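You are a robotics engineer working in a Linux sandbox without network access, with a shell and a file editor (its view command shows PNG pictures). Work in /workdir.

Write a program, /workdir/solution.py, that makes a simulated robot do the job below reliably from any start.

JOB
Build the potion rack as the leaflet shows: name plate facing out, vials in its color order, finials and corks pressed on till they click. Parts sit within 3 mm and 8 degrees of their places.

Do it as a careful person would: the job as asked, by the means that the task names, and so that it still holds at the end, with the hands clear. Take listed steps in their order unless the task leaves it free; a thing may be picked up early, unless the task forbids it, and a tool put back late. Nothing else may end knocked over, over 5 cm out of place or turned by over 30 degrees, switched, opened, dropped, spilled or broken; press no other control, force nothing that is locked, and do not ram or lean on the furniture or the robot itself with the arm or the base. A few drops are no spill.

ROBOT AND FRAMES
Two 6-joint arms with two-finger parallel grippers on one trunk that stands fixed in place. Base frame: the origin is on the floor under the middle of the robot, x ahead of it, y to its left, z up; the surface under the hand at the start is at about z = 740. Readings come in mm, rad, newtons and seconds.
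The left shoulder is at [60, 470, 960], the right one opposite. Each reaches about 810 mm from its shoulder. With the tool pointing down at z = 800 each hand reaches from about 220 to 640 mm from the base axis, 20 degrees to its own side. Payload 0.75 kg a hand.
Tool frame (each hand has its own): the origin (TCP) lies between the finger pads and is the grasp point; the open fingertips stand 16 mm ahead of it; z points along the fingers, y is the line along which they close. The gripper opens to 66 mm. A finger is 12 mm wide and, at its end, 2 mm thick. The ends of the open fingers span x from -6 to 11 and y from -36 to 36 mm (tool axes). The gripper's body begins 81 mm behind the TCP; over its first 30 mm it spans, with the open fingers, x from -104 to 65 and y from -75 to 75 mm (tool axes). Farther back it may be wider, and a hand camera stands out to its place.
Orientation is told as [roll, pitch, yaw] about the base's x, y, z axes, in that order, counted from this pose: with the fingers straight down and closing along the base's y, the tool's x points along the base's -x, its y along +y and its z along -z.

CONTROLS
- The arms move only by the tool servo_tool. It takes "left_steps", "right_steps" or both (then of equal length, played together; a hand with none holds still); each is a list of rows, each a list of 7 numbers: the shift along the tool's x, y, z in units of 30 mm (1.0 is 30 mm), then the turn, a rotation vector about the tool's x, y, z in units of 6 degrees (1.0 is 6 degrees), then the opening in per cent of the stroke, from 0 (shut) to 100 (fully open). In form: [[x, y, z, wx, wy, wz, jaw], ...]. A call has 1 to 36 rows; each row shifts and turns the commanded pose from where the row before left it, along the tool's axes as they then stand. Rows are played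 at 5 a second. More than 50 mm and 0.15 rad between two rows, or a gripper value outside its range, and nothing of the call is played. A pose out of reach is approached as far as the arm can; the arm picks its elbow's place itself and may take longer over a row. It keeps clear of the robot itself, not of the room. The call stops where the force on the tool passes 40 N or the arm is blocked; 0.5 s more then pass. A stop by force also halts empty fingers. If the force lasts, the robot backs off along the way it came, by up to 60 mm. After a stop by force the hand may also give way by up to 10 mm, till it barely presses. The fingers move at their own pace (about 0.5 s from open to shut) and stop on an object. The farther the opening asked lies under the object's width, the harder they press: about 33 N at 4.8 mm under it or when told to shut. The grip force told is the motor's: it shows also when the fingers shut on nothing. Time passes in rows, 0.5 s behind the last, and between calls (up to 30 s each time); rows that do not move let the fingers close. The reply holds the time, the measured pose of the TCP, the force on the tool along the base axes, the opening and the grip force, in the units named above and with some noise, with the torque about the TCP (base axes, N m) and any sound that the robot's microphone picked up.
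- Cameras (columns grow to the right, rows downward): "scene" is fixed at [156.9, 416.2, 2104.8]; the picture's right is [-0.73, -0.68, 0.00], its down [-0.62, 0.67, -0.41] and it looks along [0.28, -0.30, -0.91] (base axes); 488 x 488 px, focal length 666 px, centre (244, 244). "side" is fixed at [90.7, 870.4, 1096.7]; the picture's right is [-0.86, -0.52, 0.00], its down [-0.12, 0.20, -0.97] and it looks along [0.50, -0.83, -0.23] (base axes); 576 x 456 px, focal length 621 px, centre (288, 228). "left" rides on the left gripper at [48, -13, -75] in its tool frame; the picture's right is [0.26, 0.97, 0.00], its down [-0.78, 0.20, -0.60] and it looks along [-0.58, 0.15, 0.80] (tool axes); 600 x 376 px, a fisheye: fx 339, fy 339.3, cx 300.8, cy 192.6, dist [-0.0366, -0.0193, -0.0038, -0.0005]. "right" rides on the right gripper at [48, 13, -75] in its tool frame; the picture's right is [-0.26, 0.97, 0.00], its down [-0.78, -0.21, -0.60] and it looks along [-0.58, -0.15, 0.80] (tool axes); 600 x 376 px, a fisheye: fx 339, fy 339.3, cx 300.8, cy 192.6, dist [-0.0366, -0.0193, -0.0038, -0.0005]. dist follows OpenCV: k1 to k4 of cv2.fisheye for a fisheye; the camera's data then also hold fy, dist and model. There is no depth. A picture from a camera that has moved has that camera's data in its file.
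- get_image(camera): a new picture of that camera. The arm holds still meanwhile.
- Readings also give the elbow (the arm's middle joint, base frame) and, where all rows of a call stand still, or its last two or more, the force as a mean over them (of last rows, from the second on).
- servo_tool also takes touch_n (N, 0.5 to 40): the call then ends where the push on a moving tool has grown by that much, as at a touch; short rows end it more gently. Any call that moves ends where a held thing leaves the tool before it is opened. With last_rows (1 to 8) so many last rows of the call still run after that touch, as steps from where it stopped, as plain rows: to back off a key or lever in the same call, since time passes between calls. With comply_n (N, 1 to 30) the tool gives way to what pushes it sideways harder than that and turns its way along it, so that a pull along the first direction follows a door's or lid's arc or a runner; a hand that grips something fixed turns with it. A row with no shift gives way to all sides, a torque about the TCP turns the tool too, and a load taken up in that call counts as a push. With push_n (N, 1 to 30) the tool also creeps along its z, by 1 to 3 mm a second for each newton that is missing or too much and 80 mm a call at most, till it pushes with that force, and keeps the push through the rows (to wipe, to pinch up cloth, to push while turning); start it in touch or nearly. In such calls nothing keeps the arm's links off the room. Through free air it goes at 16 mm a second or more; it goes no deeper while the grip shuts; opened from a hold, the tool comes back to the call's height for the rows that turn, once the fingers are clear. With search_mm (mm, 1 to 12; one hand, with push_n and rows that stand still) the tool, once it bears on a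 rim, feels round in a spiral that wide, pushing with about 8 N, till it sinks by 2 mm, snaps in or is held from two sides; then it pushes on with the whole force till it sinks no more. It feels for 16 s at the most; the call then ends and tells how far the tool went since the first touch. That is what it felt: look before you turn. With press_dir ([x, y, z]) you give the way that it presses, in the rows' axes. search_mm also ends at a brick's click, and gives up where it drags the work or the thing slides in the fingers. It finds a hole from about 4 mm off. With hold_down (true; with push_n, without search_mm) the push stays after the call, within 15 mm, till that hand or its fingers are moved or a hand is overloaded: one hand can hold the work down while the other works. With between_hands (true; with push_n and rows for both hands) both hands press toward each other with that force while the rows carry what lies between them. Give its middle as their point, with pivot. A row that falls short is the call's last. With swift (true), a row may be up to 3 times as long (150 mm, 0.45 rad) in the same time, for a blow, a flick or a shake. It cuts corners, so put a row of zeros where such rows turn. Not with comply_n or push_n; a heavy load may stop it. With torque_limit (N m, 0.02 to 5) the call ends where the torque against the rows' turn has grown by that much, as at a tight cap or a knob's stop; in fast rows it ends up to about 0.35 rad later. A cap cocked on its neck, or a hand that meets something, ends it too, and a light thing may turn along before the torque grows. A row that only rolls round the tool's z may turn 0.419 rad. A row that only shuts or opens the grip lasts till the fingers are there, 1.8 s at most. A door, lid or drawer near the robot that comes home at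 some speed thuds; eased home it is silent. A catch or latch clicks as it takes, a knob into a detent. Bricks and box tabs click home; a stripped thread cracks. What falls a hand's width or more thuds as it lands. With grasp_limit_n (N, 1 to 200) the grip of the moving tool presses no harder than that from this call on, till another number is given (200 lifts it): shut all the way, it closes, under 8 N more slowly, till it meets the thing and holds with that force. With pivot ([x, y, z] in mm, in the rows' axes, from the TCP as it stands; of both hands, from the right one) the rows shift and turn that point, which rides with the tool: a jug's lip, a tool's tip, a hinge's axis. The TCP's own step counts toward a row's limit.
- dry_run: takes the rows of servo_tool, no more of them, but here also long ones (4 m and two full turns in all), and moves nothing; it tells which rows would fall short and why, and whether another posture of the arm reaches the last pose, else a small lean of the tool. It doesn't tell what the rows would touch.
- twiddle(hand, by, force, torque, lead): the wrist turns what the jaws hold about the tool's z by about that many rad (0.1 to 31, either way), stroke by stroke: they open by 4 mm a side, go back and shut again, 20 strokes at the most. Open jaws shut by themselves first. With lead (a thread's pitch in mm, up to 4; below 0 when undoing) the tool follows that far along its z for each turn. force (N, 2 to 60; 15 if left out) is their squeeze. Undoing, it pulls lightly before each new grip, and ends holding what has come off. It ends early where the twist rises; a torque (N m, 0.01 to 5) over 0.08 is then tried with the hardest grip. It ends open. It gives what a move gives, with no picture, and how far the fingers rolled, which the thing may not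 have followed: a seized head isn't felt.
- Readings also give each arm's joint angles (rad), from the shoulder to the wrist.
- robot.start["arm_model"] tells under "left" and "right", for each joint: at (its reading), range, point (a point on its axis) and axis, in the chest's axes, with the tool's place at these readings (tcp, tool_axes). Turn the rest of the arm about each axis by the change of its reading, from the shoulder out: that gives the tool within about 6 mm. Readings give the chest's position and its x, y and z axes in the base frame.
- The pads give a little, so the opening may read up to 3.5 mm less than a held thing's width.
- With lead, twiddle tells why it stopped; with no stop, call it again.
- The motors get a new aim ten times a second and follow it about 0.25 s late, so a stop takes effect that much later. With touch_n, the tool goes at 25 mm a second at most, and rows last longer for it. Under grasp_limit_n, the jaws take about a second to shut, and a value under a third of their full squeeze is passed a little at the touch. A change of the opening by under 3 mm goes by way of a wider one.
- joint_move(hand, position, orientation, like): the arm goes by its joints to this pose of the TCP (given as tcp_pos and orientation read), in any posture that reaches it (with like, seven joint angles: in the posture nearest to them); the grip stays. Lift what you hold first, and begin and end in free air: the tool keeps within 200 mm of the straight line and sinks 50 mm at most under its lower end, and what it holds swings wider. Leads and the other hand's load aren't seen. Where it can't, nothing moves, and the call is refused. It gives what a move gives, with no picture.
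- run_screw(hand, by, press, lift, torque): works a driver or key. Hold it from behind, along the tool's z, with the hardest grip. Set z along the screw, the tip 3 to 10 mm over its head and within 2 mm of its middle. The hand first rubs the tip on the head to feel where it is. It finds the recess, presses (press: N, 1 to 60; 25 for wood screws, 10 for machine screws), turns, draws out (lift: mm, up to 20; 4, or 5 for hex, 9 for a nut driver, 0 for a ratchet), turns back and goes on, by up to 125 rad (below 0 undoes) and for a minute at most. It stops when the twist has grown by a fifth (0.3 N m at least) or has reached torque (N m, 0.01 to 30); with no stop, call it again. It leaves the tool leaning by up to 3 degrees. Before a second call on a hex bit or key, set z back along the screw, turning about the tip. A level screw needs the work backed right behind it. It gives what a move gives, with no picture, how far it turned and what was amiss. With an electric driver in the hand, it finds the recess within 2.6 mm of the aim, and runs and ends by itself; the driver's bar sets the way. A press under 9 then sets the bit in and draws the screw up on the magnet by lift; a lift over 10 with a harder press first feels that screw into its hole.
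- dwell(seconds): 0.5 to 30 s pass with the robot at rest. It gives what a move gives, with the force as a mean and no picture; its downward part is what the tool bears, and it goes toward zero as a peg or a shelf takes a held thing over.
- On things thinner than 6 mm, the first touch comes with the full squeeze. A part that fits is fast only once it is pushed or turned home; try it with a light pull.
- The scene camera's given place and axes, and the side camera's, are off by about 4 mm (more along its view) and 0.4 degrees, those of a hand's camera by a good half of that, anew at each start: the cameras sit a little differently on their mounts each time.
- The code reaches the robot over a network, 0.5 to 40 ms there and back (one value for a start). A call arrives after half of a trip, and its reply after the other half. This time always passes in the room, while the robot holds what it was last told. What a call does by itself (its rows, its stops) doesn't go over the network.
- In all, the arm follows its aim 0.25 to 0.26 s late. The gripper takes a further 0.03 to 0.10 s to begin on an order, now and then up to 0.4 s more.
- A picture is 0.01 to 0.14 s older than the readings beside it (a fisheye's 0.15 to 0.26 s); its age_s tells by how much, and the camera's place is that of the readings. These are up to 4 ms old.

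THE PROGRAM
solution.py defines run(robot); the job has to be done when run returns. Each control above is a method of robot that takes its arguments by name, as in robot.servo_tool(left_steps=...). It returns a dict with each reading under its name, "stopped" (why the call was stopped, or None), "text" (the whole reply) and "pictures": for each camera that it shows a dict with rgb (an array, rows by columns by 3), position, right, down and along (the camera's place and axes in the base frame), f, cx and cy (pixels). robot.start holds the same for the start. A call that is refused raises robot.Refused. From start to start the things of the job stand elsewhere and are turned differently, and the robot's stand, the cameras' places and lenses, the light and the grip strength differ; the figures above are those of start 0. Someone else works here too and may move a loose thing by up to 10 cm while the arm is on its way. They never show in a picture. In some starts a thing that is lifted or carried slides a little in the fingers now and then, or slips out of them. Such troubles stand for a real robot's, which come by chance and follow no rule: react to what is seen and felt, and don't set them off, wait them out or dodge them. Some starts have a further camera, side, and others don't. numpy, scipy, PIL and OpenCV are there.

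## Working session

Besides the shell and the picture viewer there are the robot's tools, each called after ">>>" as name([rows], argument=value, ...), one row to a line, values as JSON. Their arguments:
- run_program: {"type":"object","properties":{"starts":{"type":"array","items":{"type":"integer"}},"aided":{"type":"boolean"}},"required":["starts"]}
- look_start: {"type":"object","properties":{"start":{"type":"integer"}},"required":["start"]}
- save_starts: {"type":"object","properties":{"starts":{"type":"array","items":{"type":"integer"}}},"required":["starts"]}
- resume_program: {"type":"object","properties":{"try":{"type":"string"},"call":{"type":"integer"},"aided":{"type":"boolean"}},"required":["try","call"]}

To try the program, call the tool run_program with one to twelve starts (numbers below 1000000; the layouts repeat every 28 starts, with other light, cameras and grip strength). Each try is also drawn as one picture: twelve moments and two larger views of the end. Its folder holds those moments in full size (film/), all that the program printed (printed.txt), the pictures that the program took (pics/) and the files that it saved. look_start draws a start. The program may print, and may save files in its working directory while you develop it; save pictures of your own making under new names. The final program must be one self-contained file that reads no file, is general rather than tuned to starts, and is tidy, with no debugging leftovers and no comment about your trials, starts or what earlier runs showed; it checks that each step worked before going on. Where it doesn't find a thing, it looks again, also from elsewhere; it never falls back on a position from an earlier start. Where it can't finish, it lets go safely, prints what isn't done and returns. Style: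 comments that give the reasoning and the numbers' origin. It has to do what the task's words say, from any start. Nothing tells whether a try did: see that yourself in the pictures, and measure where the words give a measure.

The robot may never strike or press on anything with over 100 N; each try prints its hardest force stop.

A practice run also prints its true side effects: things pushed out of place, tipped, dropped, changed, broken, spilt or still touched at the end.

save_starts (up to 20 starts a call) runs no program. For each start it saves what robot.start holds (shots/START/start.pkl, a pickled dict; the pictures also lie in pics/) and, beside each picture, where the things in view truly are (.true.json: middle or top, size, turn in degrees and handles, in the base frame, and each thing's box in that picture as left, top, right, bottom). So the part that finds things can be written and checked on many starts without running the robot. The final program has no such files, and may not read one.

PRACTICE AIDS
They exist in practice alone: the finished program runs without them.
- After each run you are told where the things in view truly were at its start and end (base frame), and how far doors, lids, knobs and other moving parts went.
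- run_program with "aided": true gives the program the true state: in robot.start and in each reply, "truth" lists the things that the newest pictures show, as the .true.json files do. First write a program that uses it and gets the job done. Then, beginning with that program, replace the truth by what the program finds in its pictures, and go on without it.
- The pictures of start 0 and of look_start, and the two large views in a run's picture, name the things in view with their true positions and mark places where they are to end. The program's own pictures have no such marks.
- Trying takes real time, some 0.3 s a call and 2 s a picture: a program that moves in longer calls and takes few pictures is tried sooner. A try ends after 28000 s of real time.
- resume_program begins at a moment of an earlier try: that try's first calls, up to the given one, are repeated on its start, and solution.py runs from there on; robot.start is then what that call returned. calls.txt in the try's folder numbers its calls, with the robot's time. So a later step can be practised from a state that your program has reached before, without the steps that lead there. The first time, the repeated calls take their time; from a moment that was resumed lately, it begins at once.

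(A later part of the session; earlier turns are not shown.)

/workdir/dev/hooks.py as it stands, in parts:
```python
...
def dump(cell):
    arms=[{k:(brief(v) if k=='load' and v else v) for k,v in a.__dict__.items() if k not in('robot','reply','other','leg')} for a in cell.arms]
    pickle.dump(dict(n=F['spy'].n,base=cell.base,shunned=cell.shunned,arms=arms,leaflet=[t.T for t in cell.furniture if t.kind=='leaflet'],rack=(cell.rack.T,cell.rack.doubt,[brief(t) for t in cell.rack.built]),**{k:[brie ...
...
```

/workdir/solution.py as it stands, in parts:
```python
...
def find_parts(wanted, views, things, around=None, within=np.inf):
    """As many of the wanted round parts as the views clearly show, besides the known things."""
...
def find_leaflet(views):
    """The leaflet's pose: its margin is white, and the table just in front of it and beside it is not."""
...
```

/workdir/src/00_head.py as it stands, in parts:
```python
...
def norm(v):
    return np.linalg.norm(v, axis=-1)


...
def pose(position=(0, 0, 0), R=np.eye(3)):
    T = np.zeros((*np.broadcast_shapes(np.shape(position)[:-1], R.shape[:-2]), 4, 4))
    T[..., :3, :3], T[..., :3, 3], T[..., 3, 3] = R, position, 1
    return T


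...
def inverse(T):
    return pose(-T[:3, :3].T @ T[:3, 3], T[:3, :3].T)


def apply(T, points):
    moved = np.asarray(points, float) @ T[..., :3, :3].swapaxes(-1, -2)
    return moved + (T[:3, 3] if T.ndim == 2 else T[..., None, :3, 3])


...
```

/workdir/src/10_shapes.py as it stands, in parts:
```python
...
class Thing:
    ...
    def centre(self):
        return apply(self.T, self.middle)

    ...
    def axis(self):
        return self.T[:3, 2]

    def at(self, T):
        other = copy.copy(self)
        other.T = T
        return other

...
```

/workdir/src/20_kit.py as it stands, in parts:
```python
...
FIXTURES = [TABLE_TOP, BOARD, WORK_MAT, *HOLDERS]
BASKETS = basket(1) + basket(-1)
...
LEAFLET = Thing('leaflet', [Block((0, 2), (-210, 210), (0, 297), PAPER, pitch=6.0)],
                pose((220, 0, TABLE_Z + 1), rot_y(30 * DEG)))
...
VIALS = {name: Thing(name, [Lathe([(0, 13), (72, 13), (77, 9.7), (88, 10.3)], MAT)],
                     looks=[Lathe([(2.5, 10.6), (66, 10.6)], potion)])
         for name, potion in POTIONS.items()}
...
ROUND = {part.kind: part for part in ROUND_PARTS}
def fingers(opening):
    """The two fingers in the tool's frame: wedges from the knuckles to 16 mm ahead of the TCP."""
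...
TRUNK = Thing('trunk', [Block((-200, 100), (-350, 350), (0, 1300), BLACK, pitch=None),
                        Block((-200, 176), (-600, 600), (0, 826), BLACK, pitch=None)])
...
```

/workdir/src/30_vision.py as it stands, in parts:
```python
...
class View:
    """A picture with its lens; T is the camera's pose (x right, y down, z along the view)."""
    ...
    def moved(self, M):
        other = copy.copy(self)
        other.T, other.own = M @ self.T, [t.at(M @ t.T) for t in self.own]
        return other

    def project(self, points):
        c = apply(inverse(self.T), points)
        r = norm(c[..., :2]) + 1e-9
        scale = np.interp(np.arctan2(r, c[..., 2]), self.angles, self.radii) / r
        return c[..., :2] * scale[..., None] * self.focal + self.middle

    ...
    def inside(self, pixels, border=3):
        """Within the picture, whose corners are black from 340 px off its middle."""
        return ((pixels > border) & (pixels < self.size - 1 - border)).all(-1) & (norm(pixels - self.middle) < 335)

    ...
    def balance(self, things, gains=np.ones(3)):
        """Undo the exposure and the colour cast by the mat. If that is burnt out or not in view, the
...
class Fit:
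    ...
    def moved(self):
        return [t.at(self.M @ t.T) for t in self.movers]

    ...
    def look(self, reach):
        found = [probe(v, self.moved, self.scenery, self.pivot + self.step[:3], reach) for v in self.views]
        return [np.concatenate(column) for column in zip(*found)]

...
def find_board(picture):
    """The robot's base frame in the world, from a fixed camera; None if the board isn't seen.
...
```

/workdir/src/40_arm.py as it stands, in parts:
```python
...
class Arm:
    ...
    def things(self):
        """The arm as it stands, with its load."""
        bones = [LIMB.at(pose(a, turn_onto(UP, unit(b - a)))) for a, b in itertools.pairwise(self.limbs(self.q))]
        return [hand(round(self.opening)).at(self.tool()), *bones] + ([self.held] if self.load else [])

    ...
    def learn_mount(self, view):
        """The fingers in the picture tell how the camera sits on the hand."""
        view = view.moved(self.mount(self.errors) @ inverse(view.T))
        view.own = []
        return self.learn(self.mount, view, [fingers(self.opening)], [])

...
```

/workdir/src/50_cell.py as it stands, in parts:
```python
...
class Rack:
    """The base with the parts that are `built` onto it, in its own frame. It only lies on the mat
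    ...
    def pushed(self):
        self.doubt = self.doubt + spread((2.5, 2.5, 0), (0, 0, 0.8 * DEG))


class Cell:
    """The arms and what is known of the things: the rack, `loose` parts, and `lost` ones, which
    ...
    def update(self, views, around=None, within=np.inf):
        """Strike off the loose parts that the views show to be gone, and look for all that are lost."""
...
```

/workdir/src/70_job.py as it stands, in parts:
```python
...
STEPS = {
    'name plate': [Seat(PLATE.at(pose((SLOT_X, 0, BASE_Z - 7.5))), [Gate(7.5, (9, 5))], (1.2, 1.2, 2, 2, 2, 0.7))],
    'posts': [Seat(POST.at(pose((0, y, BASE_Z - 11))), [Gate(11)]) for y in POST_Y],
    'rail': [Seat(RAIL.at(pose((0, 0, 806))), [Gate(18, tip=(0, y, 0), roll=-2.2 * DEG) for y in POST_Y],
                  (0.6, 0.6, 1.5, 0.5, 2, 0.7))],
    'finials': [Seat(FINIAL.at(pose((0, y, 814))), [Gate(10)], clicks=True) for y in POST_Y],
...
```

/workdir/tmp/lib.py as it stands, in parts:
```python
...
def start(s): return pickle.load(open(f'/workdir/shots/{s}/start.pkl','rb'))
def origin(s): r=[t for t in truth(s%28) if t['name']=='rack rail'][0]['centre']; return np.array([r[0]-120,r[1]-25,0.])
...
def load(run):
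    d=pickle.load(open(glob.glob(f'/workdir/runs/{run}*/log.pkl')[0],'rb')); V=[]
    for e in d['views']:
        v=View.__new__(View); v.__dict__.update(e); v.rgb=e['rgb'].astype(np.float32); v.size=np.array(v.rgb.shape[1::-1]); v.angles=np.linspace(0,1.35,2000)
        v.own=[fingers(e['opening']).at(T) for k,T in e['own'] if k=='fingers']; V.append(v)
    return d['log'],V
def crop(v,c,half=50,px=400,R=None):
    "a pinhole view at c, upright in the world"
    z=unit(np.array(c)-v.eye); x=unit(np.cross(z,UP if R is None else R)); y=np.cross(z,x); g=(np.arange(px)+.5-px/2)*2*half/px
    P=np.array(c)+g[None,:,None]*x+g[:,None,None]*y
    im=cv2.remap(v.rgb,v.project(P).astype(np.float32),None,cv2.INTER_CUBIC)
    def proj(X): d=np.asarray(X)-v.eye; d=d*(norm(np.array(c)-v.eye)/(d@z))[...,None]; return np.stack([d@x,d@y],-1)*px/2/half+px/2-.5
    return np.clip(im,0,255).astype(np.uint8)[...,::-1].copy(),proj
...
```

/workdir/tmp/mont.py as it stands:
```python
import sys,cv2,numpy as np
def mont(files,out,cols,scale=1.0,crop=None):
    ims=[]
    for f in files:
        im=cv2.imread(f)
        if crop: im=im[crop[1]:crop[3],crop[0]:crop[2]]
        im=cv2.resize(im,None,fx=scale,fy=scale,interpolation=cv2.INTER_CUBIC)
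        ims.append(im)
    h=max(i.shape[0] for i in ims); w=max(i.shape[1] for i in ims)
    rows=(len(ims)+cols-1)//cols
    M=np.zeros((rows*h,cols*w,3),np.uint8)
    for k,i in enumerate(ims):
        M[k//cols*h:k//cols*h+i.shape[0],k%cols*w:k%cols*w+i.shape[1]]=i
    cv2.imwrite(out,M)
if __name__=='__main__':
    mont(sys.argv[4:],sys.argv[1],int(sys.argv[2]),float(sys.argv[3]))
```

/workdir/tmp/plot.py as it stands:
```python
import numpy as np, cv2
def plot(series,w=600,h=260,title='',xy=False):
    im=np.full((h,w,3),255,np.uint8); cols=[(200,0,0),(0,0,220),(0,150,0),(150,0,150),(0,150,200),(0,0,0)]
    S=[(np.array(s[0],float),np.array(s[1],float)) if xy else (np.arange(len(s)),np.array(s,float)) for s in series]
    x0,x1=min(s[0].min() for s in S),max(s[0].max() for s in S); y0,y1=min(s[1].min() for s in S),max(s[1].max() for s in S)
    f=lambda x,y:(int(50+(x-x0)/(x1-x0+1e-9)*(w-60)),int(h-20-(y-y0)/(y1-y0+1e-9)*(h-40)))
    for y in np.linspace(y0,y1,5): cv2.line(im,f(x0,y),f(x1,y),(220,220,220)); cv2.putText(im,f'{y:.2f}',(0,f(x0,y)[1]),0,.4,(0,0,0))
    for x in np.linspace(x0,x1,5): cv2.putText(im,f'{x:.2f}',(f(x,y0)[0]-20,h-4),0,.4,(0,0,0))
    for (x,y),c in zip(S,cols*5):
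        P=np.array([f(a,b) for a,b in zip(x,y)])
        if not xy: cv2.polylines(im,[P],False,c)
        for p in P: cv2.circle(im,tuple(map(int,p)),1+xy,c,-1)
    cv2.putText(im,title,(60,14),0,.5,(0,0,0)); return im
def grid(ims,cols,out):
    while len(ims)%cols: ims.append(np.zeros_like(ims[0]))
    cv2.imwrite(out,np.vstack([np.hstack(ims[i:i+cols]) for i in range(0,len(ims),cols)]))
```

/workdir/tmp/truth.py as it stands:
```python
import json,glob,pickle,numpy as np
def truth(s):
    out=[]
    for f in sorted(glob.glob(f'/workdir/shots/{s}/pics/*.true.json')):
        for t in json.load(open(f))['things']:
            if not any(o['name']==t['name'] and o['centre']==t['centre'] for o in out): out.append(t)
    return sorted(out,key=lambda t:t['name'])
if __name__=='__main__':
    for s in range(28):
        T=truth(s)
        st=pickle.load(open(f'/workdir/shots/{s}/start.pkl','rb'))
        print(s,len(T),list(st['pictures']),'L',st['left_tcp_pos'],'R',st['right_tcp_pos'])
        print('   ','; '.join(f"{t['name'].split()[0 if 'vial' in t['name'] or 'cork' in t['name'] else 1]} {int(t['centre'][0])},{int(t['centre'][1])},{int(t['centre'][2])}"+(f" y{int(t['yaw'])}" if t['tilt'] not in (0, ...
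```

View /workdir/tmp/a.png

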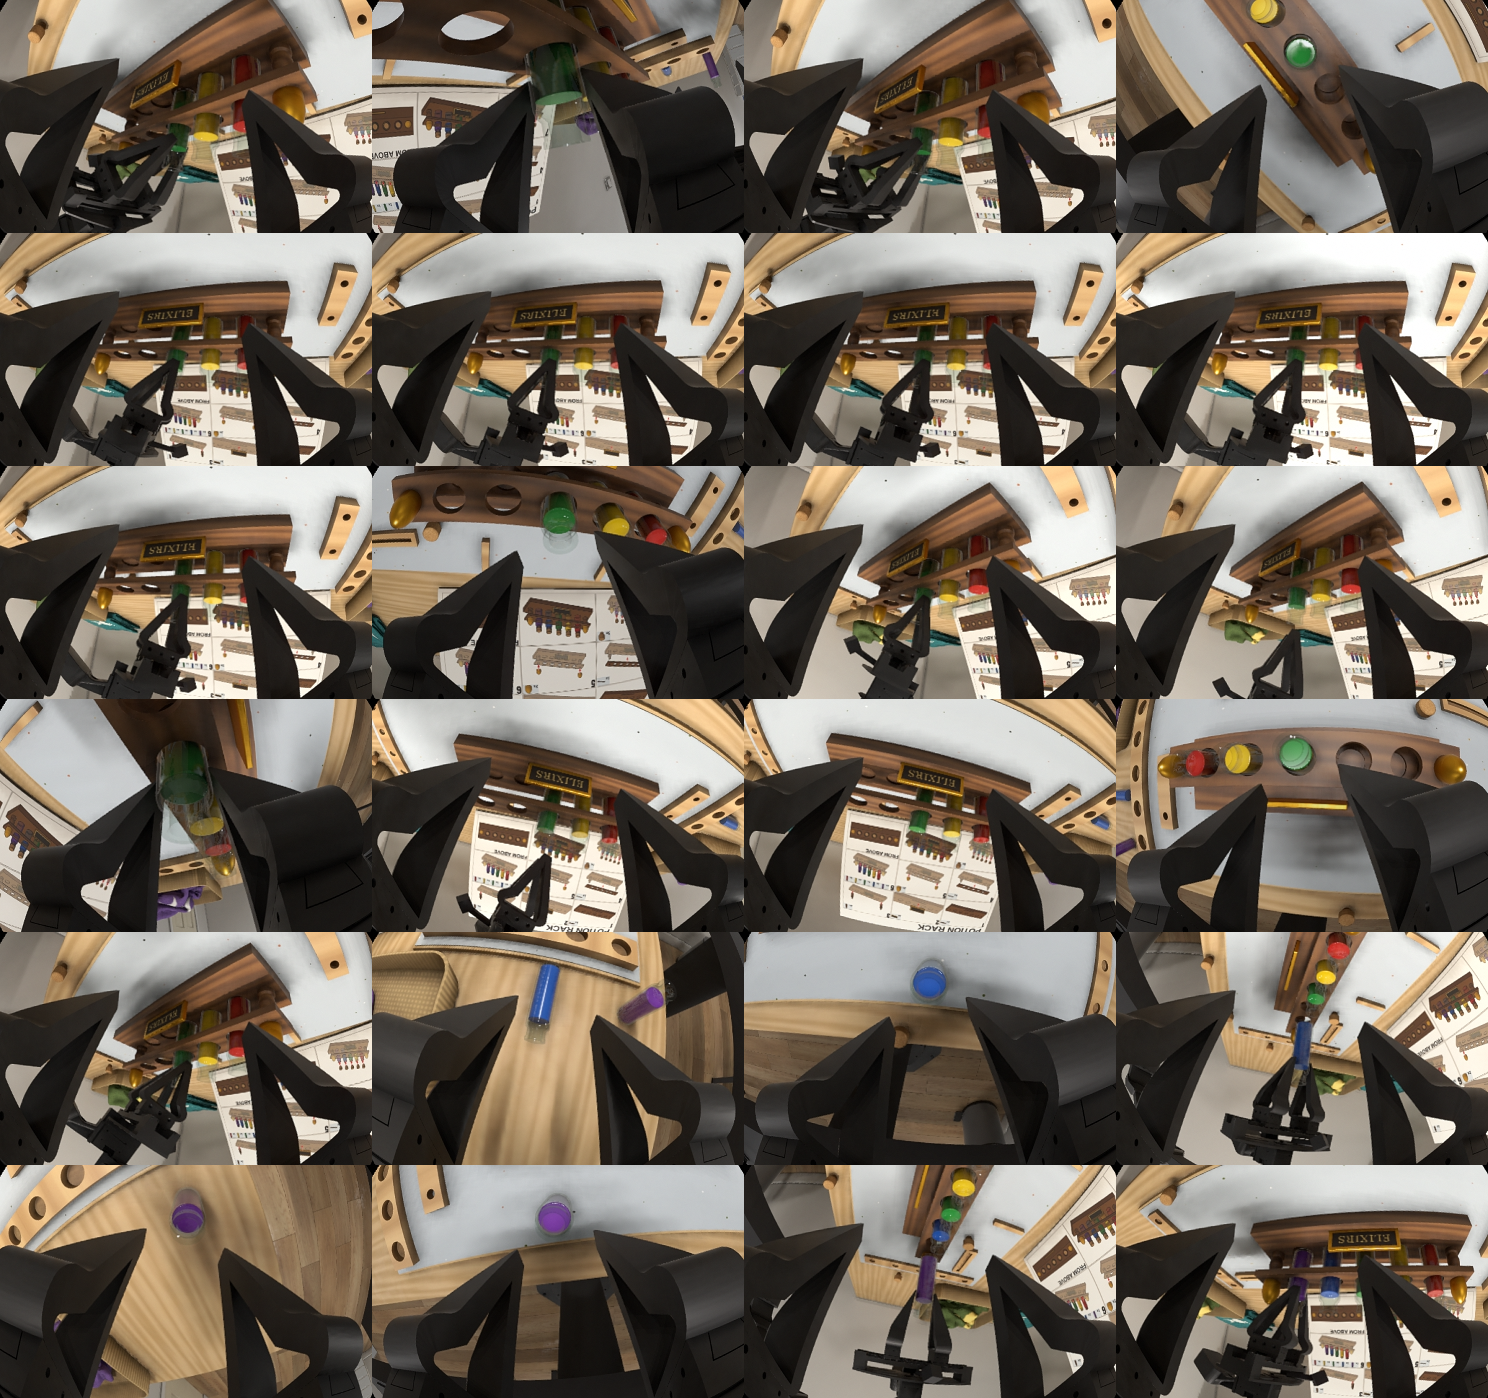

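```bash
cd /workdir && cat tmp/t124.py; cat tmp/lib.py | head -60; cat runs/029_start194/pics/509_left.json | cut -c1-600; ls runs/029_start194/pics/*.png | head -22 | xargs -n1 basename | tr '\n' ' '; ls runs | tr '\n' ' '
```

```text
import os,sys
exec(open('/workdir/tmp/t123.py').read().split("def bench")[0])
LOG=[]
def note(*a,fit=None): LOG.append(a)
class Fake:
    def __init__(s,r,gains): s.r=r; s.C={e['n']:e for e in itertools.takewhile(lambda e:e['n']<60,unpickle(rundir(r)+'/calls.pkl'))}; s.g=gains
    def dwell(s,**k): return s.C[s.n-1]['r']
    def get_image(s,camera):
        f=picfile(s.r,s.n); p=json.load(open(f[:-3]+'json')); p['rgb']=np.minimum(cv2.imread(f)[...,::-1]*s.g[camera],255); return {'pictures':{camera:p}}
def replay(r,gl=1,gr=1):
    st=list(unpickle(rundir(r)+'/states.pkl'))[0]; rob=Fake(r,dict(left=gl,right=gr))
    cell=Cell.__new__(Cell); cell.robot=rob; cell.base=st['base']; cell.arms=[]
    for d in st['arms']:
        a=Arm.__new__(Arm); a.__dict__.update(d); a.robot=rob; a.load=None; a.gains=np.ones(3); a.errors=np.zeros(27); a.doubt=a.JOINTS_SPREAD.copy()
        a.doubt[a.MOUNT,a.MOUNT]=spread(2.5,.3*DEG); a.doubt[a.LEFT_OVER,a.LEFT_OVER]=a.LEFT_OVER_SPREAD; a.looked_from=a.q+3; cell.arms.append(a)
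    cell.arms[0].other,cell.arms[1].other=cell.arms[::-1]
    cell.furniture=[*BASKETS,TRUNK.at(cell.base)]; cell.rack,cell.loose,cell.lost=Rack(),[RAIL,PLATE],list(ROUND_PARTS); V=[]
    D=list(unpickle(rundir(r)+'/views.pkl'))[:14]
    for j,k in enumerate([1,*range(7),8,*range(7,14)]):
        d=D[k]; arm=cell.arms[k//7]; rob.n=d['n']; v=cell.look(arm); v.side=arm.side; v.rack=cell.rack.T
        if j%8: V.append(v)
        if j%8<3: arm.learn_mount(v)
    cell.furniture+=[LEAFLET.at(T) for T in st['leaflet']]
    return cell,V,st
def judge(found,tr,kinds=None):
    o=[]; E=[]; found=list(found)
    for k,c,tilt in tr:
        if kinds and k not in kinds: continue
        f=[p for p in found if p.kind==k and norm(p.centre-c)<15]
        if not f: o.append('MISS %s %s'%(k,c.astype(int).tolist())); continue
        p=f[0]; found.remove(p); e=norm(p.centre-c); t=np.degrees(np.arccos(np.clip(p.axis[2],-1,1))); E.append(e)
        if (e>3 and tilt<45) or e>6 or abs(t-tilt)>20 and not (k=='cork' and 55<t<100 and 55<tilt<100): o.append('%s e%.1f t%d/%d %s'%(k,e,t,tilt,c.astype(int).tolist()))
    return ['med %.1f'%np.median(E or [0])]+o+['FALSE %s %s'%(p.kind,p.centre.astype(int).tolist()) for p in found]
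if __name__=='__main__':
    gl,gr=map(float,sys.argv[1:3])
    for r in sys.argv[3:]:
      for rd in sorted(glob.glob(f'/workdir/runs/{r}*')):
        r=os.path.basename(rd); cell,V,st=replay(r,gl,gr)
        bad=['v%d %.2f/%.2f'%(k,v.fits[0].share,v.fits[1].share) for k,v in enumerate(V) if v.fits[0].share<.75 or v.fits[1].count>30 and v.fits[1].share<.85 or norm(v.rack[:3,3])>1.5]
        print(r[:3],r[9:],*bad,*judge(find_parts(ROUND_PARTS,V,cell.things()),truths(r,st)),sep=' | ',flush=True)
import glob,pickle,sys,time,json
for _f in sorted(glob.glob('/workdir/src/*.py')): exec(compile(open(_f).read(),_f,'exec'))
np.set_printoptions(precision=2,suppress=True,linewidth=200)
sys.path.append('/workdir/tmp')
from plot import plot,grid
from truth import truth
def start(s): return pickle.load(open(f'/workdir/shots/{s}/start.pkl','rb'))
def origin(s): r=[t for t in truth(s%28) if t['name']=='rack rail'][0]['centre']; return np.array([r[0]-120,r[1]-25,0.])
def read_pose(r,h): return pose(r[h+'_tcp_pos'],Rotation.from_euler('xyz',r[h+'_orientation']).as_matrix()@np.diag([-1.,1,-1]))
def draw(v,fits=(),sc=1,box=None,gamma=1,text=None):
    x0,y0,x1,y1=box or (0,0,*v.size)
    M=np.array([[sc,0,(0.5-x0)*sc-.5],[0,sc,(0.5-y0)*sc-.5]],np.float32)
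    im=cv2.warpAffine((255*(np.clip(v.rgb,0,255)/255)**gamma).astype(np.uint8),M,(int((x1-x0)*sc),int((y1-y0)*sc)),flags=cv2.INTER_CUBIC)
    for f in fits:
        if hasattr(f,'found'):
            for q,g in zip(f.pixels,f.found): cv2.circle(im,tuple(np.rint((q+.5-(x0,y0))*sc-.5).astype(int)),1,(0,255,0) if g else(255,0,0),-1)
    if text: cv2.putText(im,text,(3,14),0,.45,(0,0,0),3);cv2.putText(im,text,(3,14),0,.45,(255,255,0))
    return im[...,::-1].copy()
def load(run):
    d=pickle.load(open(glob.glob(f'/workdir/runs/{run}*/log.pkl')[0],'rb')); V=[]
    for e in d['views']:
        v=View.__new__(View); v.__dict__.update(e); v.rgb=e['rgb'].astype(np.float32); v.size=np.array(v.rgb.shape[1::-1]); v.angles=np.linspace(0,1.35,2000)
        v.own=[fingers(e['opening']).at(T) for k,T in e['own'] if k=='fingers']; V.append(v)
    return d['log'],V
def crop(v,c,half=50,px=400,R=None):
    "a pinhole view at c, upright in the world"
    z=unit(np.array(c)-v.eye); x=unit(np.cross(z,UP if R is None else R)); y=np.cross(z,x); g=(np.arange(px)+.5-px/2)*2*half/px
    P=np.array(c)+g[None,:,None]*x+g[:,None,None]*y
    im=cv2.remap(v.rgb,v.project(P).astype(np.float32),None,cv2.INTER_CUBIC)
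    def proj(X): d=np.asarray(X)-v.eye; d=d*(norm(np.array(c)-v.eye)/(d@z))[...,None]; return np.stack([d@x,d@y],-1)*px/2/half+px/2-.5
    return np.clip(im,0,255).astype(np.uint8)[...,::-1].copy(),proj
KINDS={t.kind:t for t in(RAIL,PLATE,POST,FINIAL,STOPPER,*VIALS.values())}
def overlay(v,things,sc=1,box=None,gamma=.8,text=None,col=(0,255,255)):
    im=draw(v,sc=sc,box=box,gamma=gamma,text=text); x0,y0=(box or (0,0))[:2]
    for t in things:
        for s in t.looks:
            e=s.edges(apply(inverse(t.T),v.eye))
            if not len(e): continue
            P=apply(t.T,e[:,:3]); P=P[trace([t],v.eye,unit(P-v.eye))[0]>norm(P-v.eye)-1.5]
            for q in v.project(P): cv2.circle(im,tuple(np.rint((q+.5-(x0,y0))*sc-.5).astype(int)),0 if sc<1.5 else 1,col,-1)
    return im
SURVEYS=(28,29,30,33,35,37,44,46,47,48,49,55)
def kind_of(name): return [k for k in KINDS if k in name.split()][0]
def true_things(s):
    "upright/inverted parts as Things (tilted ones get .odd)"
    out=[]
    for t in truth(s%28):
        k=KINDS[kind_of(t['name'])]; c=np.array(t['centre'])-origin(s)
        if k.kind in('rail','plate'): th=k.at(k.T)
        else:
            R=rot_y(np.pi if t['tilt']==180 else 0); th=k.at(pose(c-R@k.middle,R))
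        th.odd=5<t['tilt']<175; th.tilt=t['tilt']; out.append(th)
    return out
{"position": [497.1, 173.0, 955.6], "right": [-0.9927, 0.0069, -0.1202], "down": [-0.0883, 0.6367, 0.7661], "along": [0.0818, 0.7711, -0.6314], "f": 339.0, "cx": 300.8, "cy": 192.6, "fy": 339.3, "dist": [-0.0366, -0.0193, -0.0038, -0.0005], "model": "fisheye", "age_s": 0.209}
000_left.png 000_right.png 000_scene.png 000_side.png 005_left.png 009_left.png 012_left.png 016_left.png 020_left.png 024_left.png 028_left.png 032_right.png 035_right.png 039_right.png 042_right.png 046_right.png 050_right.png 054_right.png 055_scene.png 059_right.png 069_right.png 073_left.png 003_start0 004_start0 005_start3 006_start4 007_start4 008_start4 009_start4 010_start22 010_start4 011_start28 011_start29 011_start30 011_start33 011_start35 011_start37 011_start44 011_start46 011_start47 011_start48 011_start49 011_start55 012_start4 013_start11 013_start3 013_start4 013_start6 014_start11 014_start3 014_start4 014_start6 015_start3 016_start3 017_start0 017_start12 017_start13 017_start14 017_start17 017_start21 017_start22 017_start5 018_start12 019_start57 019_start63 019_start65 019_start72 019_start75 019_start76 020_start104 020_start56 020_start58 020_start69 020_start70 020_start73 020_start74 020_start77 020_start83 021_start107 021_start109 021_start110 021_start111 021_start87 021_start92 021_start94 021_start99 022_start116 022_start117 022_start118 022_start124 022_start128 022_start134 022_start136 022_start137 023_start113 023_start114 023_start119 023_start120 023_start121 023_start130 023_start131 023_start132 023_start133 023_start139 024_start131 025_start131 026_start141 026_start142 026_start145 026_start147 026_start149 026_start156 026_start159 026_start160 026_start161 026_start165 026_start166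 026_start167 028_start147 028_start160 029_start168 029_start170 029_start173 029_start175 029_start177 029_start180 029_start184 029_start186 029_start187 029_start188 029_start189 029_start194 
```

>>> save_starts(starts=[173,180,194,184,188,170,175,186,187])

```text
shots/173: start.pkl, pics/000_scene.true.json, pics/000_right.true.json, pics/000_left.true.json, pics/000_side.true.json
shots/180: start.pkl, pics/000_scene.true.json, pics/000_right.true.json, pics/000_left.true.json, pics/000_side.true.json
shots/194: start.pkl, pics/000_scene.true.json, pics/000_right.true.json, pics/000_left.true.json, pics/000_side.true.json
shots/184: start.pkl, pics/000_scene.true.json, pics/000_right.true.json, pics/000_left.true.json, pics/000_side.true.json
shots/188: start.pkl, pics/000_scene.true.json, pics/000_right.true.json, pics/000_left.true.json, pics/000_side.true.json
shots/170: start.pkl, pics/000_scene.true.json, pics/000_right.true.json, pics/000_left.true.json, pics/000_side.true.json
shots/175: start.pkl, pics/000_scene.true.json, pics/000_right.true.json, pics/000_left.true.json, pics/000_side.true.json
shots/186: start.pkl, pics/000_scene.true.json, pics/000_right.true.json, pics/000_left.true.json, pics/000_side.true.json
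shots/187: start.pkl, pics/000_scene.true.json, pics/000_right.true.json, pics/000_left.true.json, pics/000_side.true.json
```

```bash
cd /workdir && sed -n 1,30p tmp/t123.py | cut -c1-260; grep -n "def rundir\|def picfile\|def unpickle\|def truths\|def getview\|def mkview" -r tmp/*.py | head; sed -n 1,110p src/30_vision.py
```

```text
import os,sys
exec(open('/workdir/tmp/t121.py').read().split("if __name__=='__main__':\n  for r")[0])
def truths(r,st):
    out=[]; O=None
    for e in unpickle(rundir(r)+'/calls.pkl'):
        if e['n']>st['n']: break
        new=[]
        for t in e['r'].get('truth',[]):
            if 'rail' in t['name'] and O is None: O=np.array(t['centre'])-(120,25,t['centre'][2])
            if not any(u['name']==t['name'] and norm(np.subtract(u['centre'],t['centre']))<8 for u in out): new.append(t)
        out+=new
    return [(k,np.array(t['centre'])-O,t['tilt']) for t in out for k in ROUND if k in t['name']]
def bench(r,gl=1,gr=1,kinds=None):
    st=list(unpickle(rundir(r)+'/states.pkl'))[0]; tr=truths(r,st)
    things=[*FIXTURES,BASE,*BASKETS,TRUNK.at(st['base']),*[LEAFLET.at(T) for T in st['leaflet']],RAIL,PLATE]
    V=[]; G={}
    for d in list(unpickle(rundir(r)+'/views.pkl'))[:14]:
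        v=raw_view(r,d); g=gl if v.side=='left' else gr
        v.rgb=np.minimum(v.rgb*np.float32(g),255)
        if v.side in G: v.balance(things,G[v.side])
        else: v.balance(things)
        if hasattr(v,'gains'): G[v.side]=v.gains
        V.append(v)
    if kinds: things+=[ROUND[k].at(T) for k,T in st['loose'] if k in ROUND and k not in kinds]
    found=find_parts([p for p in ROUND_PARTS if not kinds or p.kind in kinds],V,things); o=[]; E=[]
    for k,c,tilt in tr:
        if kinds and k not in kinds: continue
        f=[p for p in found if p.kind==k and norm(p.centre-c)<15]
        if not f: o.append('MISS %s %s'%(k,c.astype(int).tolist())); continue
        p=f[0]; found.remove(p); e=norm(p.centre-c); t=np.degrees(np.arccos(np.clip(p.axis[2],-1,1))); E.append(e)
tmp/fitview.py:2:def unpickle(f):
tmp/fitview.py:7:def rundir(r): return glob.glob(f'/workdir/runs/{r}*')[0]
tmp/fitview.py:16:def picfile(r,n): return picmap(r)[n]
tmp/t123.py:3:def truths(r,st):


# ---------------------------------------------------------------------------------------------
# Pictures, and fitting known shapes to their edges
# ---------------------------------------------------------------------------------------------

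BURNT = 250     # from this value on, a channel of a pixel may truly be any brighter


def interpolate(image, pixels):
    flat = pixels.reshape(len(pixels), -1, 2).astype(np.float32)
    return cv2.remap(image, flat, None, cv2.INTER_LINEAR, borderMode=cv2.BORDER_REPLICATE).reshape(
        *pixels.shape[:-1], -1)


class View:
    """A picture with its lens; T is the camera's pose (x right, y down, z along the view)."""

    def __init__(self, picture):
        self.rgb = picture['rgb'].astype(np.float32)
        u, _, vt = np.linalg.svd(np.array([picture['right'], picture['down'], picture['along']], float).T)
        self.T = pose(picture['position'], u @ vt)
        self.focal = np.array([picture['f'], picture.get('fy', picture['f'])])
        self.middle = np.array([picture['cx'], picture['cy']]) - 0.5     # to array indices
        self.size = np.array(self.rgb.shape[1::-1])
        self.angles = np.linspace(0, 1.35, 2000)                         # off the axis, past any corner
        self.radii = np.tan(self.angles)
        if picture.get('model') == 'fisheye':
            self.radii = self.angles * np.polyval([*picture['dist'][::-1], 1], self.angles ** 2)
        self.own = []       # the hand's own fingers and load, which hide things
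        self.gains = np.ones(3)

    @property
    def eye(self):
        return self.T[:3, 3]

    def colours(self):
        return Colours(self)

    def moved(self, M):
        other = copy.copy(self)
        other.T, other.own = M @ self.T, [t.at(M @ t.T) for t in self.own]
        return other

    def project(self, points):
        c = apply(inverse(self.T), points)
        r = norm(c[..., :2]) + 1e-9
        scale = np.interp(np.arctan2(r, c[..., 2]), self.angles, self.radii) / r
        return c[..., :2] * scale[..., None] * self.focal + self.middle

    def rays(self, pixels):
        m = (pixels - self.middle) / self.focal
        r = norm(m) + 1e-9
        a = np.interp(r, self.radii, self.angles)
        return np.concatenate([m * (np.sin(a) / r)[..., None], np.cos(a)[..., None]], -1) @ self.T[:3, :3].T

    def inside(self, pixels, border=3):
        """Within the picture, whose corners are black from 340 px off its middle."""
        return ((pixels > border) & (pixels < self.size - 1 - border)).all(-1) & (norm(pixels - self.middle) < 335)

    def sample(self, pixels):
        return interpolate(self.rgb, pixels)

    def balance(self, things, gains=np.ones(3)):
        """Undo the exposure and the colour cast by the mat. If that is burnt out or not in view, the
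        darker grain of the table has to do, or else the `gains` of the camera's last picture."""
        pixels = np.mgrid[4:self.size[0]:8, 4:self.size[1]:8].reshape(2, -1).T.astype(float)
        expected, seen = trace([*things, *self.own], self.eye, self.rays(pixels))[1], self.sample(pixels)
        warmth = np.log((seen[:, 0] + 1) / (seen[:, 2] + 1))
        mat, table = (seen[(norm(expected - material.lit) < 1) & plausible & (seen[:, 1] > 80)]
                      for material, plausible in ((MAT, warmth < 0.25), (TABLE, warmth > 0.15)))
        grain = table[table.max(1) < BURNT]
        if len(mat) > 25 and np.median(mat, 0).max() < BURNT:
            gains = MAT.lit / np.median(mat, 0)
        elif len(grain) > 25:       # the table's blue never burns out, so it tells how much darker the grain is
            gains = TABLE.lit / np.median(grain, 0) * np.median(grain[:, 2]) / np.median(table[:, 2])
        self.gains, self.rgb = gains, self.rgb * np.float32(gains)


def probe(view, movers, scenery, pivot, reach):
    """Look across each visible edge of the movers for the change of colour that belongs there.

    Returns for each edge point: how it moves (px) with the movers' shift and turn, and how well
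    the picture fits (about 1 for a full edge) at every half pixel up to `reach` to both sides.
    """
    samples = []
    for thing in movers:
        for shape in thing.looks:
            s = shape.edges(apply(inverse(thing.T), view.eye))
            samples.append(np.c_[apply(thing.T, s[:, :3]), s[:, 3:] @ thing.T[:3, :3].T])
    samples = np.vstack(samples)
    samples = samples[view.inside(view.project(samples[:, :3]))]
    things = [*movers, *scenery, *view.own]
    sight = samples[:, :3] - view.eye
    samples = samples[trace(things, view.eye, unit(sight))[0] > norm(sight) - 2]
    points, pixels = samples[:, :3], view.project(samples[:, :3])
    # Samples that crowd into the same two pixels would count the same evidence again.
    first = np.unique(np.rint(pixels / 2) @ (1, 1000), return_index=True)[1]
    points, pixels = points[first], pixels[first]
    along = unit(view.project(points + 0.1 * samples[first, 3:]) - pixels)
    across = np.c_[-along[:, 1], along[:, 0]]
    sides = pixels + np.array([-2.2, -0.3, 0.3, 2.2])[:, None, None] * across
    _, colours, which = trace(things, view.eye, view.rays(sides.reshape(-1, 2)))
    colours, which = np.minimum(colours, 255 * view.gains).reshape(4, -1, 3), which.reshape(4, -1)
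    step = colours[2] - colours[1]
    # Keep edges that are strong, the more so if only the shading makes them, and that stand alone:
    # the lens blurs two within 2 px into one.
    keep = norm(step) > np.where(which[1] == which[2], 48, 25)
    keep &= np.maximum(norm(colours[0] - colours[1]), norm(colours[2] - colours[3])) < 0.4 * norm(step)
```

```bash
cd /workdir && cat > tmp/t130.py <<'EOF'
# collect, from the pictures of a run alone, the calibrated views (survey + all later ones) -> tmp/V_<run>.pkl (poses only)
import os,sys
exec(open('/workdir/tmp/t123.py').read().split("def bench")[0])
def note(*a,fit=None): pass
def pic(f):
    p=json.load(open(f[:-3]+'json')); p['rgb']=cv2.imread(f)[...,::-1]; return p
class Fake:
    def __init__(s,st): s.start=st; s.f=None
    def dwell(s,**k): return s.start
    def get_image(s,camera): return {'pictures':{camera:pic(s.f)}}
def survey_replay(r):
    n=int(r.split('start')[1]); rob=Fake(start(n)); cell=Cell(rob)
    cell.base=find_board(rob.start['pictures']['scene']); cell.furniture.append(TRUNK.at(cell.base))
    for a in cell.arms: a.base=cell.base
    files=[f for f in sorted(glob.glob(f'/workdir/runs/{r}/pics/*.png'),key=lambda f:int(os.path.basename(f).split('_')[0])) if not os.path.basename(f).startswith('000')]
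    hands=[f for f in files if 'scene' not in os.path.basename(f)]; V=[]
    for k,f in enumerate(hands[:14]):
        arm=cell.arms['right' in os.path.basename(f)]; rob.f=f; v=arm.look(cell.rack,[*cell.furniture,*cell.loose]); v.f=f; V.append(v)
        if k%7<3: arm.learn_mount(v)
    sc=View(pic([f for f in files if 'scene' in os.path.basename(f)][0])).moved(cell.base); sc.balance(cell.things())
    cell.furniture.append(find_leaflet([*V,sc])); cell.update(V)
    return cell,V,hands[14:]
if __name__=='__main__':
    r=sys.argv[1]; cell,V,rest=survey_replay(r); n=int(r.split('start')[1])
    print([(p.kind,p.centre.round(1).tolist(),p.axis.round(2).tolist()) for p in cell.loose if abs(p.axis[2])<.99 or p.axis[2]<0],[p.kind for p in cell.lost])
    print([(t['name'],(np.array(t['centre'])-origin(n)).tolist(),t['tilt']) for t in truth(n%28) if t['tilt']>5])
    ims=[]
    for p in cell.loose:
        if p.kind in VIALS and p.axis[2]<.5:
            for k,v in enumerate(V):
                if v.inside(v.project(p.centre),20):
                    im,proj=crop(v,apply(p.T,(0,0,34)),75,300,R=p.axis); cv2.putText(im,'%d %.0f'%(k,norm(v.eye-p.centre)),(3,14),0,.5,(0,0,255)); ims.append(im)
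    cv2.imwrite('/workdir/tmp/a.png',grid(ims,5))
EOF
OMP_NUM_THREADS=1 timeout 500 python3 tmp/t130.py 029_start194
```

```text
[('purple', [33.0, 379.0, 754.4], [0.02, 1.0, -0.03])] []
[('purple vial', [33.0, 379.0, 753.0], 90)]Traceback (most recent call last):
  File "/workdir/tmp/t130.py", line 33, in <module>
    cv2.imwrite('/workdir/tmp/a.png',grid(ims,5))
                                     ~~~~^^^^^^^
TypeError: grid() missing 1 required positional argument: 'out'
```

View /workdir/tmp/a.png

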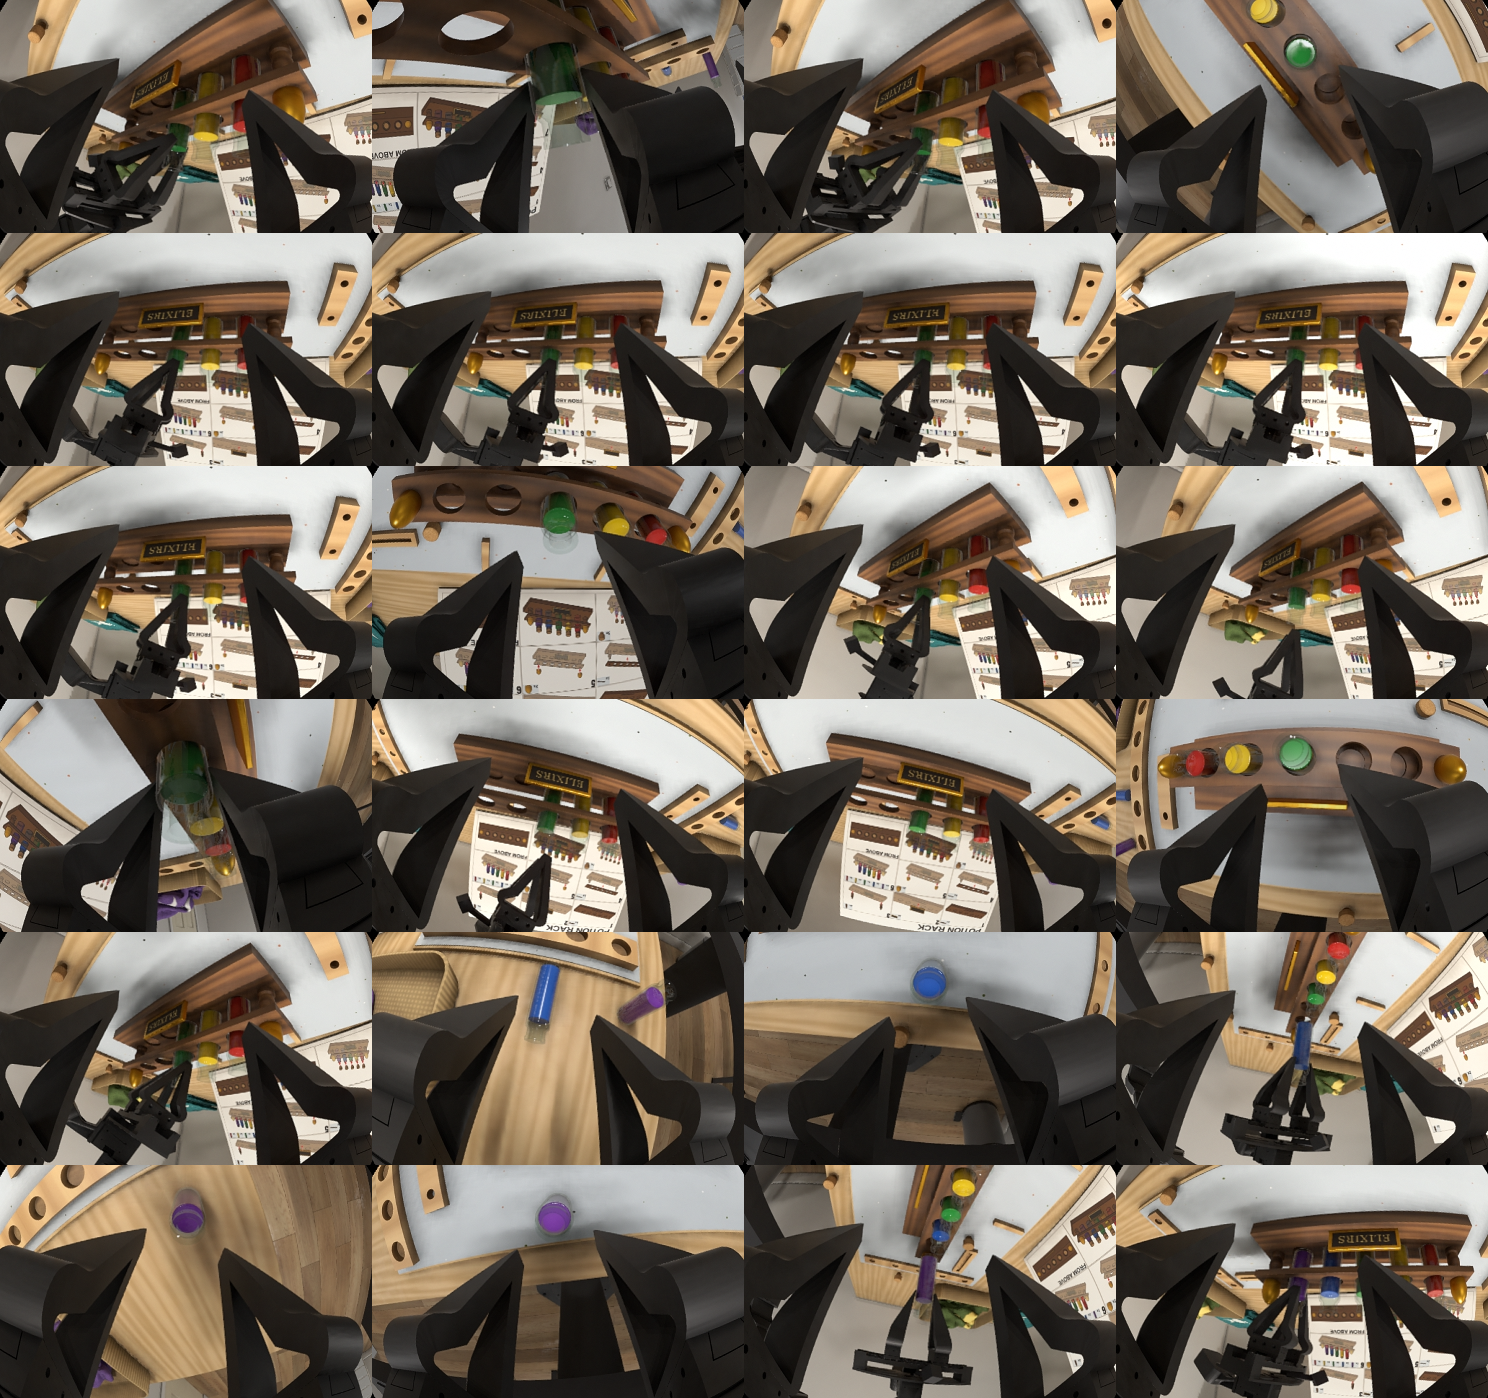

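```bash
cd /workdir && grep -n "def grid" -A8 tmp/plot.py; cat > tmp/t131.py <<'EOF'
exec(open('/workdir/tmp/t130.py').read().split("if __name__")[0])
r='029_start194'; cell,V,rest=survey_replay(r)
N=lambda f:int(os.path.basename(f).split('_')[0])
print([os.path.basename(f) for f in rest if 470<N(f)<560])
cell.rack.built=[s.part for k,S in STEPS.items() for s in S if k not in('purple vial','corks')]
cell.loose=[p for p in cell.loose if p.kind=='cork']; W={}
for f in rest:
    if 480<N(f)<560:
        arm=cell.arms['right' in os.path.basename(f)]; cell.robot.f=f; cell.rack.pushed(); W[N(f)]=v=arm.look(cell.rack,[*cell.furniture,*cell.loose]); v.f=f; v.own=[]
        print(N(f),v.sure,v.eye)
pickle.dump(([(n,v.f,v.T,v.gains) for n,v in W.items()],cell.rack.T,[(t.kind,t.T) for t in cell.loose],[t.T for t in cell.furniture if t.kind=='leaflet'],cell.base),open('/workdir/tmp/w194.pkl','wb'))
import mont; mont.mont([v.f for n,v in W.items() if n<520],'/workdir/tmp/a.png',3,.8)
EOF
OMP_NUM_THREADS=1 timeout 500 python3 tmp/t131.py
```

```text
14:def grid(ims,cols,out):
15-    while len(ims)%cols: ims.append(np.zeros_like(ims[0]))
16-    cv2.imwrite(out,np.vstack([np.hstack(ims[i:i+cols]) for i in range(0,len(ims),cols)]))
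['474_left.png', '489_left.png', '491_right.png', '495_left.png', '506_left.png', '509_left.png', '514_left.png', '522_left.png', '525_right.png', '535_right.png', '539_right.png', '542_right.png', '546_left.png', '550_right.png', '559_right.png']
489 True [-152.69  155.2  1002.54]
491 True [ 28.5  -13.67 954.04]
495 True [ 23.11 350.56 962.75]
506 True [-31.8  496.67 999.61]
509 True [ 19.87 193.17 958.57]
514 True [ 65.97 224.38 912.83]
522 True [-145.41   30.99  931.53]
525 True [-230.5  -228.45  936.77]
535 True [-81.11 -44.77 958.37]
539 True [-80.69 -44.37 959.11]
542 True [-241.82  120.82  959.6 ]
546 True [  5.32 149.15 959.39]
550 True [-131.71   47.57  972.08]
559 True [-15.61 -39.59 997.94]
```

```bash
cd /workdir && cat > tmp/t132.py <<'EOF'
exec(open('/workdir/tmp/t130.py').read().split("if __name__")[0])
D,RT,loose,leaf,base=pickle.load(open('/workdir/tmp/w194.pkl','rb')); W={}
for n,f,T,g in D:
    v=View(pic(f)); v.T=T; v.gains=g; v.rgb*=np.float32(g); v.own=[fingers(66 if n not in(495,514,535,539,559) else 39).at(T@inverse(pose((47.7,-12.6*(1 if 'left' in f else -1),-74.9),np.array(([[.26,.97,0],[-.78,.2,-.6],[-.58,.15,.8]] if 'left' in f else [[-.26,.97,0],[-.78,-.21,-.6],[-.58,-.15,.8]])).T)))]; W[n]=v
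rack=Rack(); rack.T=RT; rack.built=[s.part for k,S in STEPS.items() for s in S if k not in('purple vial','corks')]
things=[*FIXTURES,*rack.things,*BASKETS,TRUNK.at(base),LEAFLET.at(leaf[0]),*[ROUND[k].at(T) for k,T in loose]]
if __name__=='__main__':
    p=find_parts([VIALS['purple']],[W[506],W[509]],things,np.array([33,379,753]),140)[0]; print(p.centre,p.axis)
    q=find_parts([VIALS['purple']],[W[539],W[542],W[546]],things,np.array([-120,0,753]),140)[0]; print(q.centre,q.axis)
    grid([crop(W[n],apply(p.T,(0,0,34)),75,400,R=p.axis)[0] for n in (495,506,509,514)],4,'/workdir/tmp/a.png')
EOF
OMP_NUM_THREADS=1 timeout 500 python3 tmp/t132.py
```

```text
[ 52.05 359.7  753.82] [ 0.02 -1.    0.06]
[-115.56    2.84  815.46] [ 0. -0.  1.]
```

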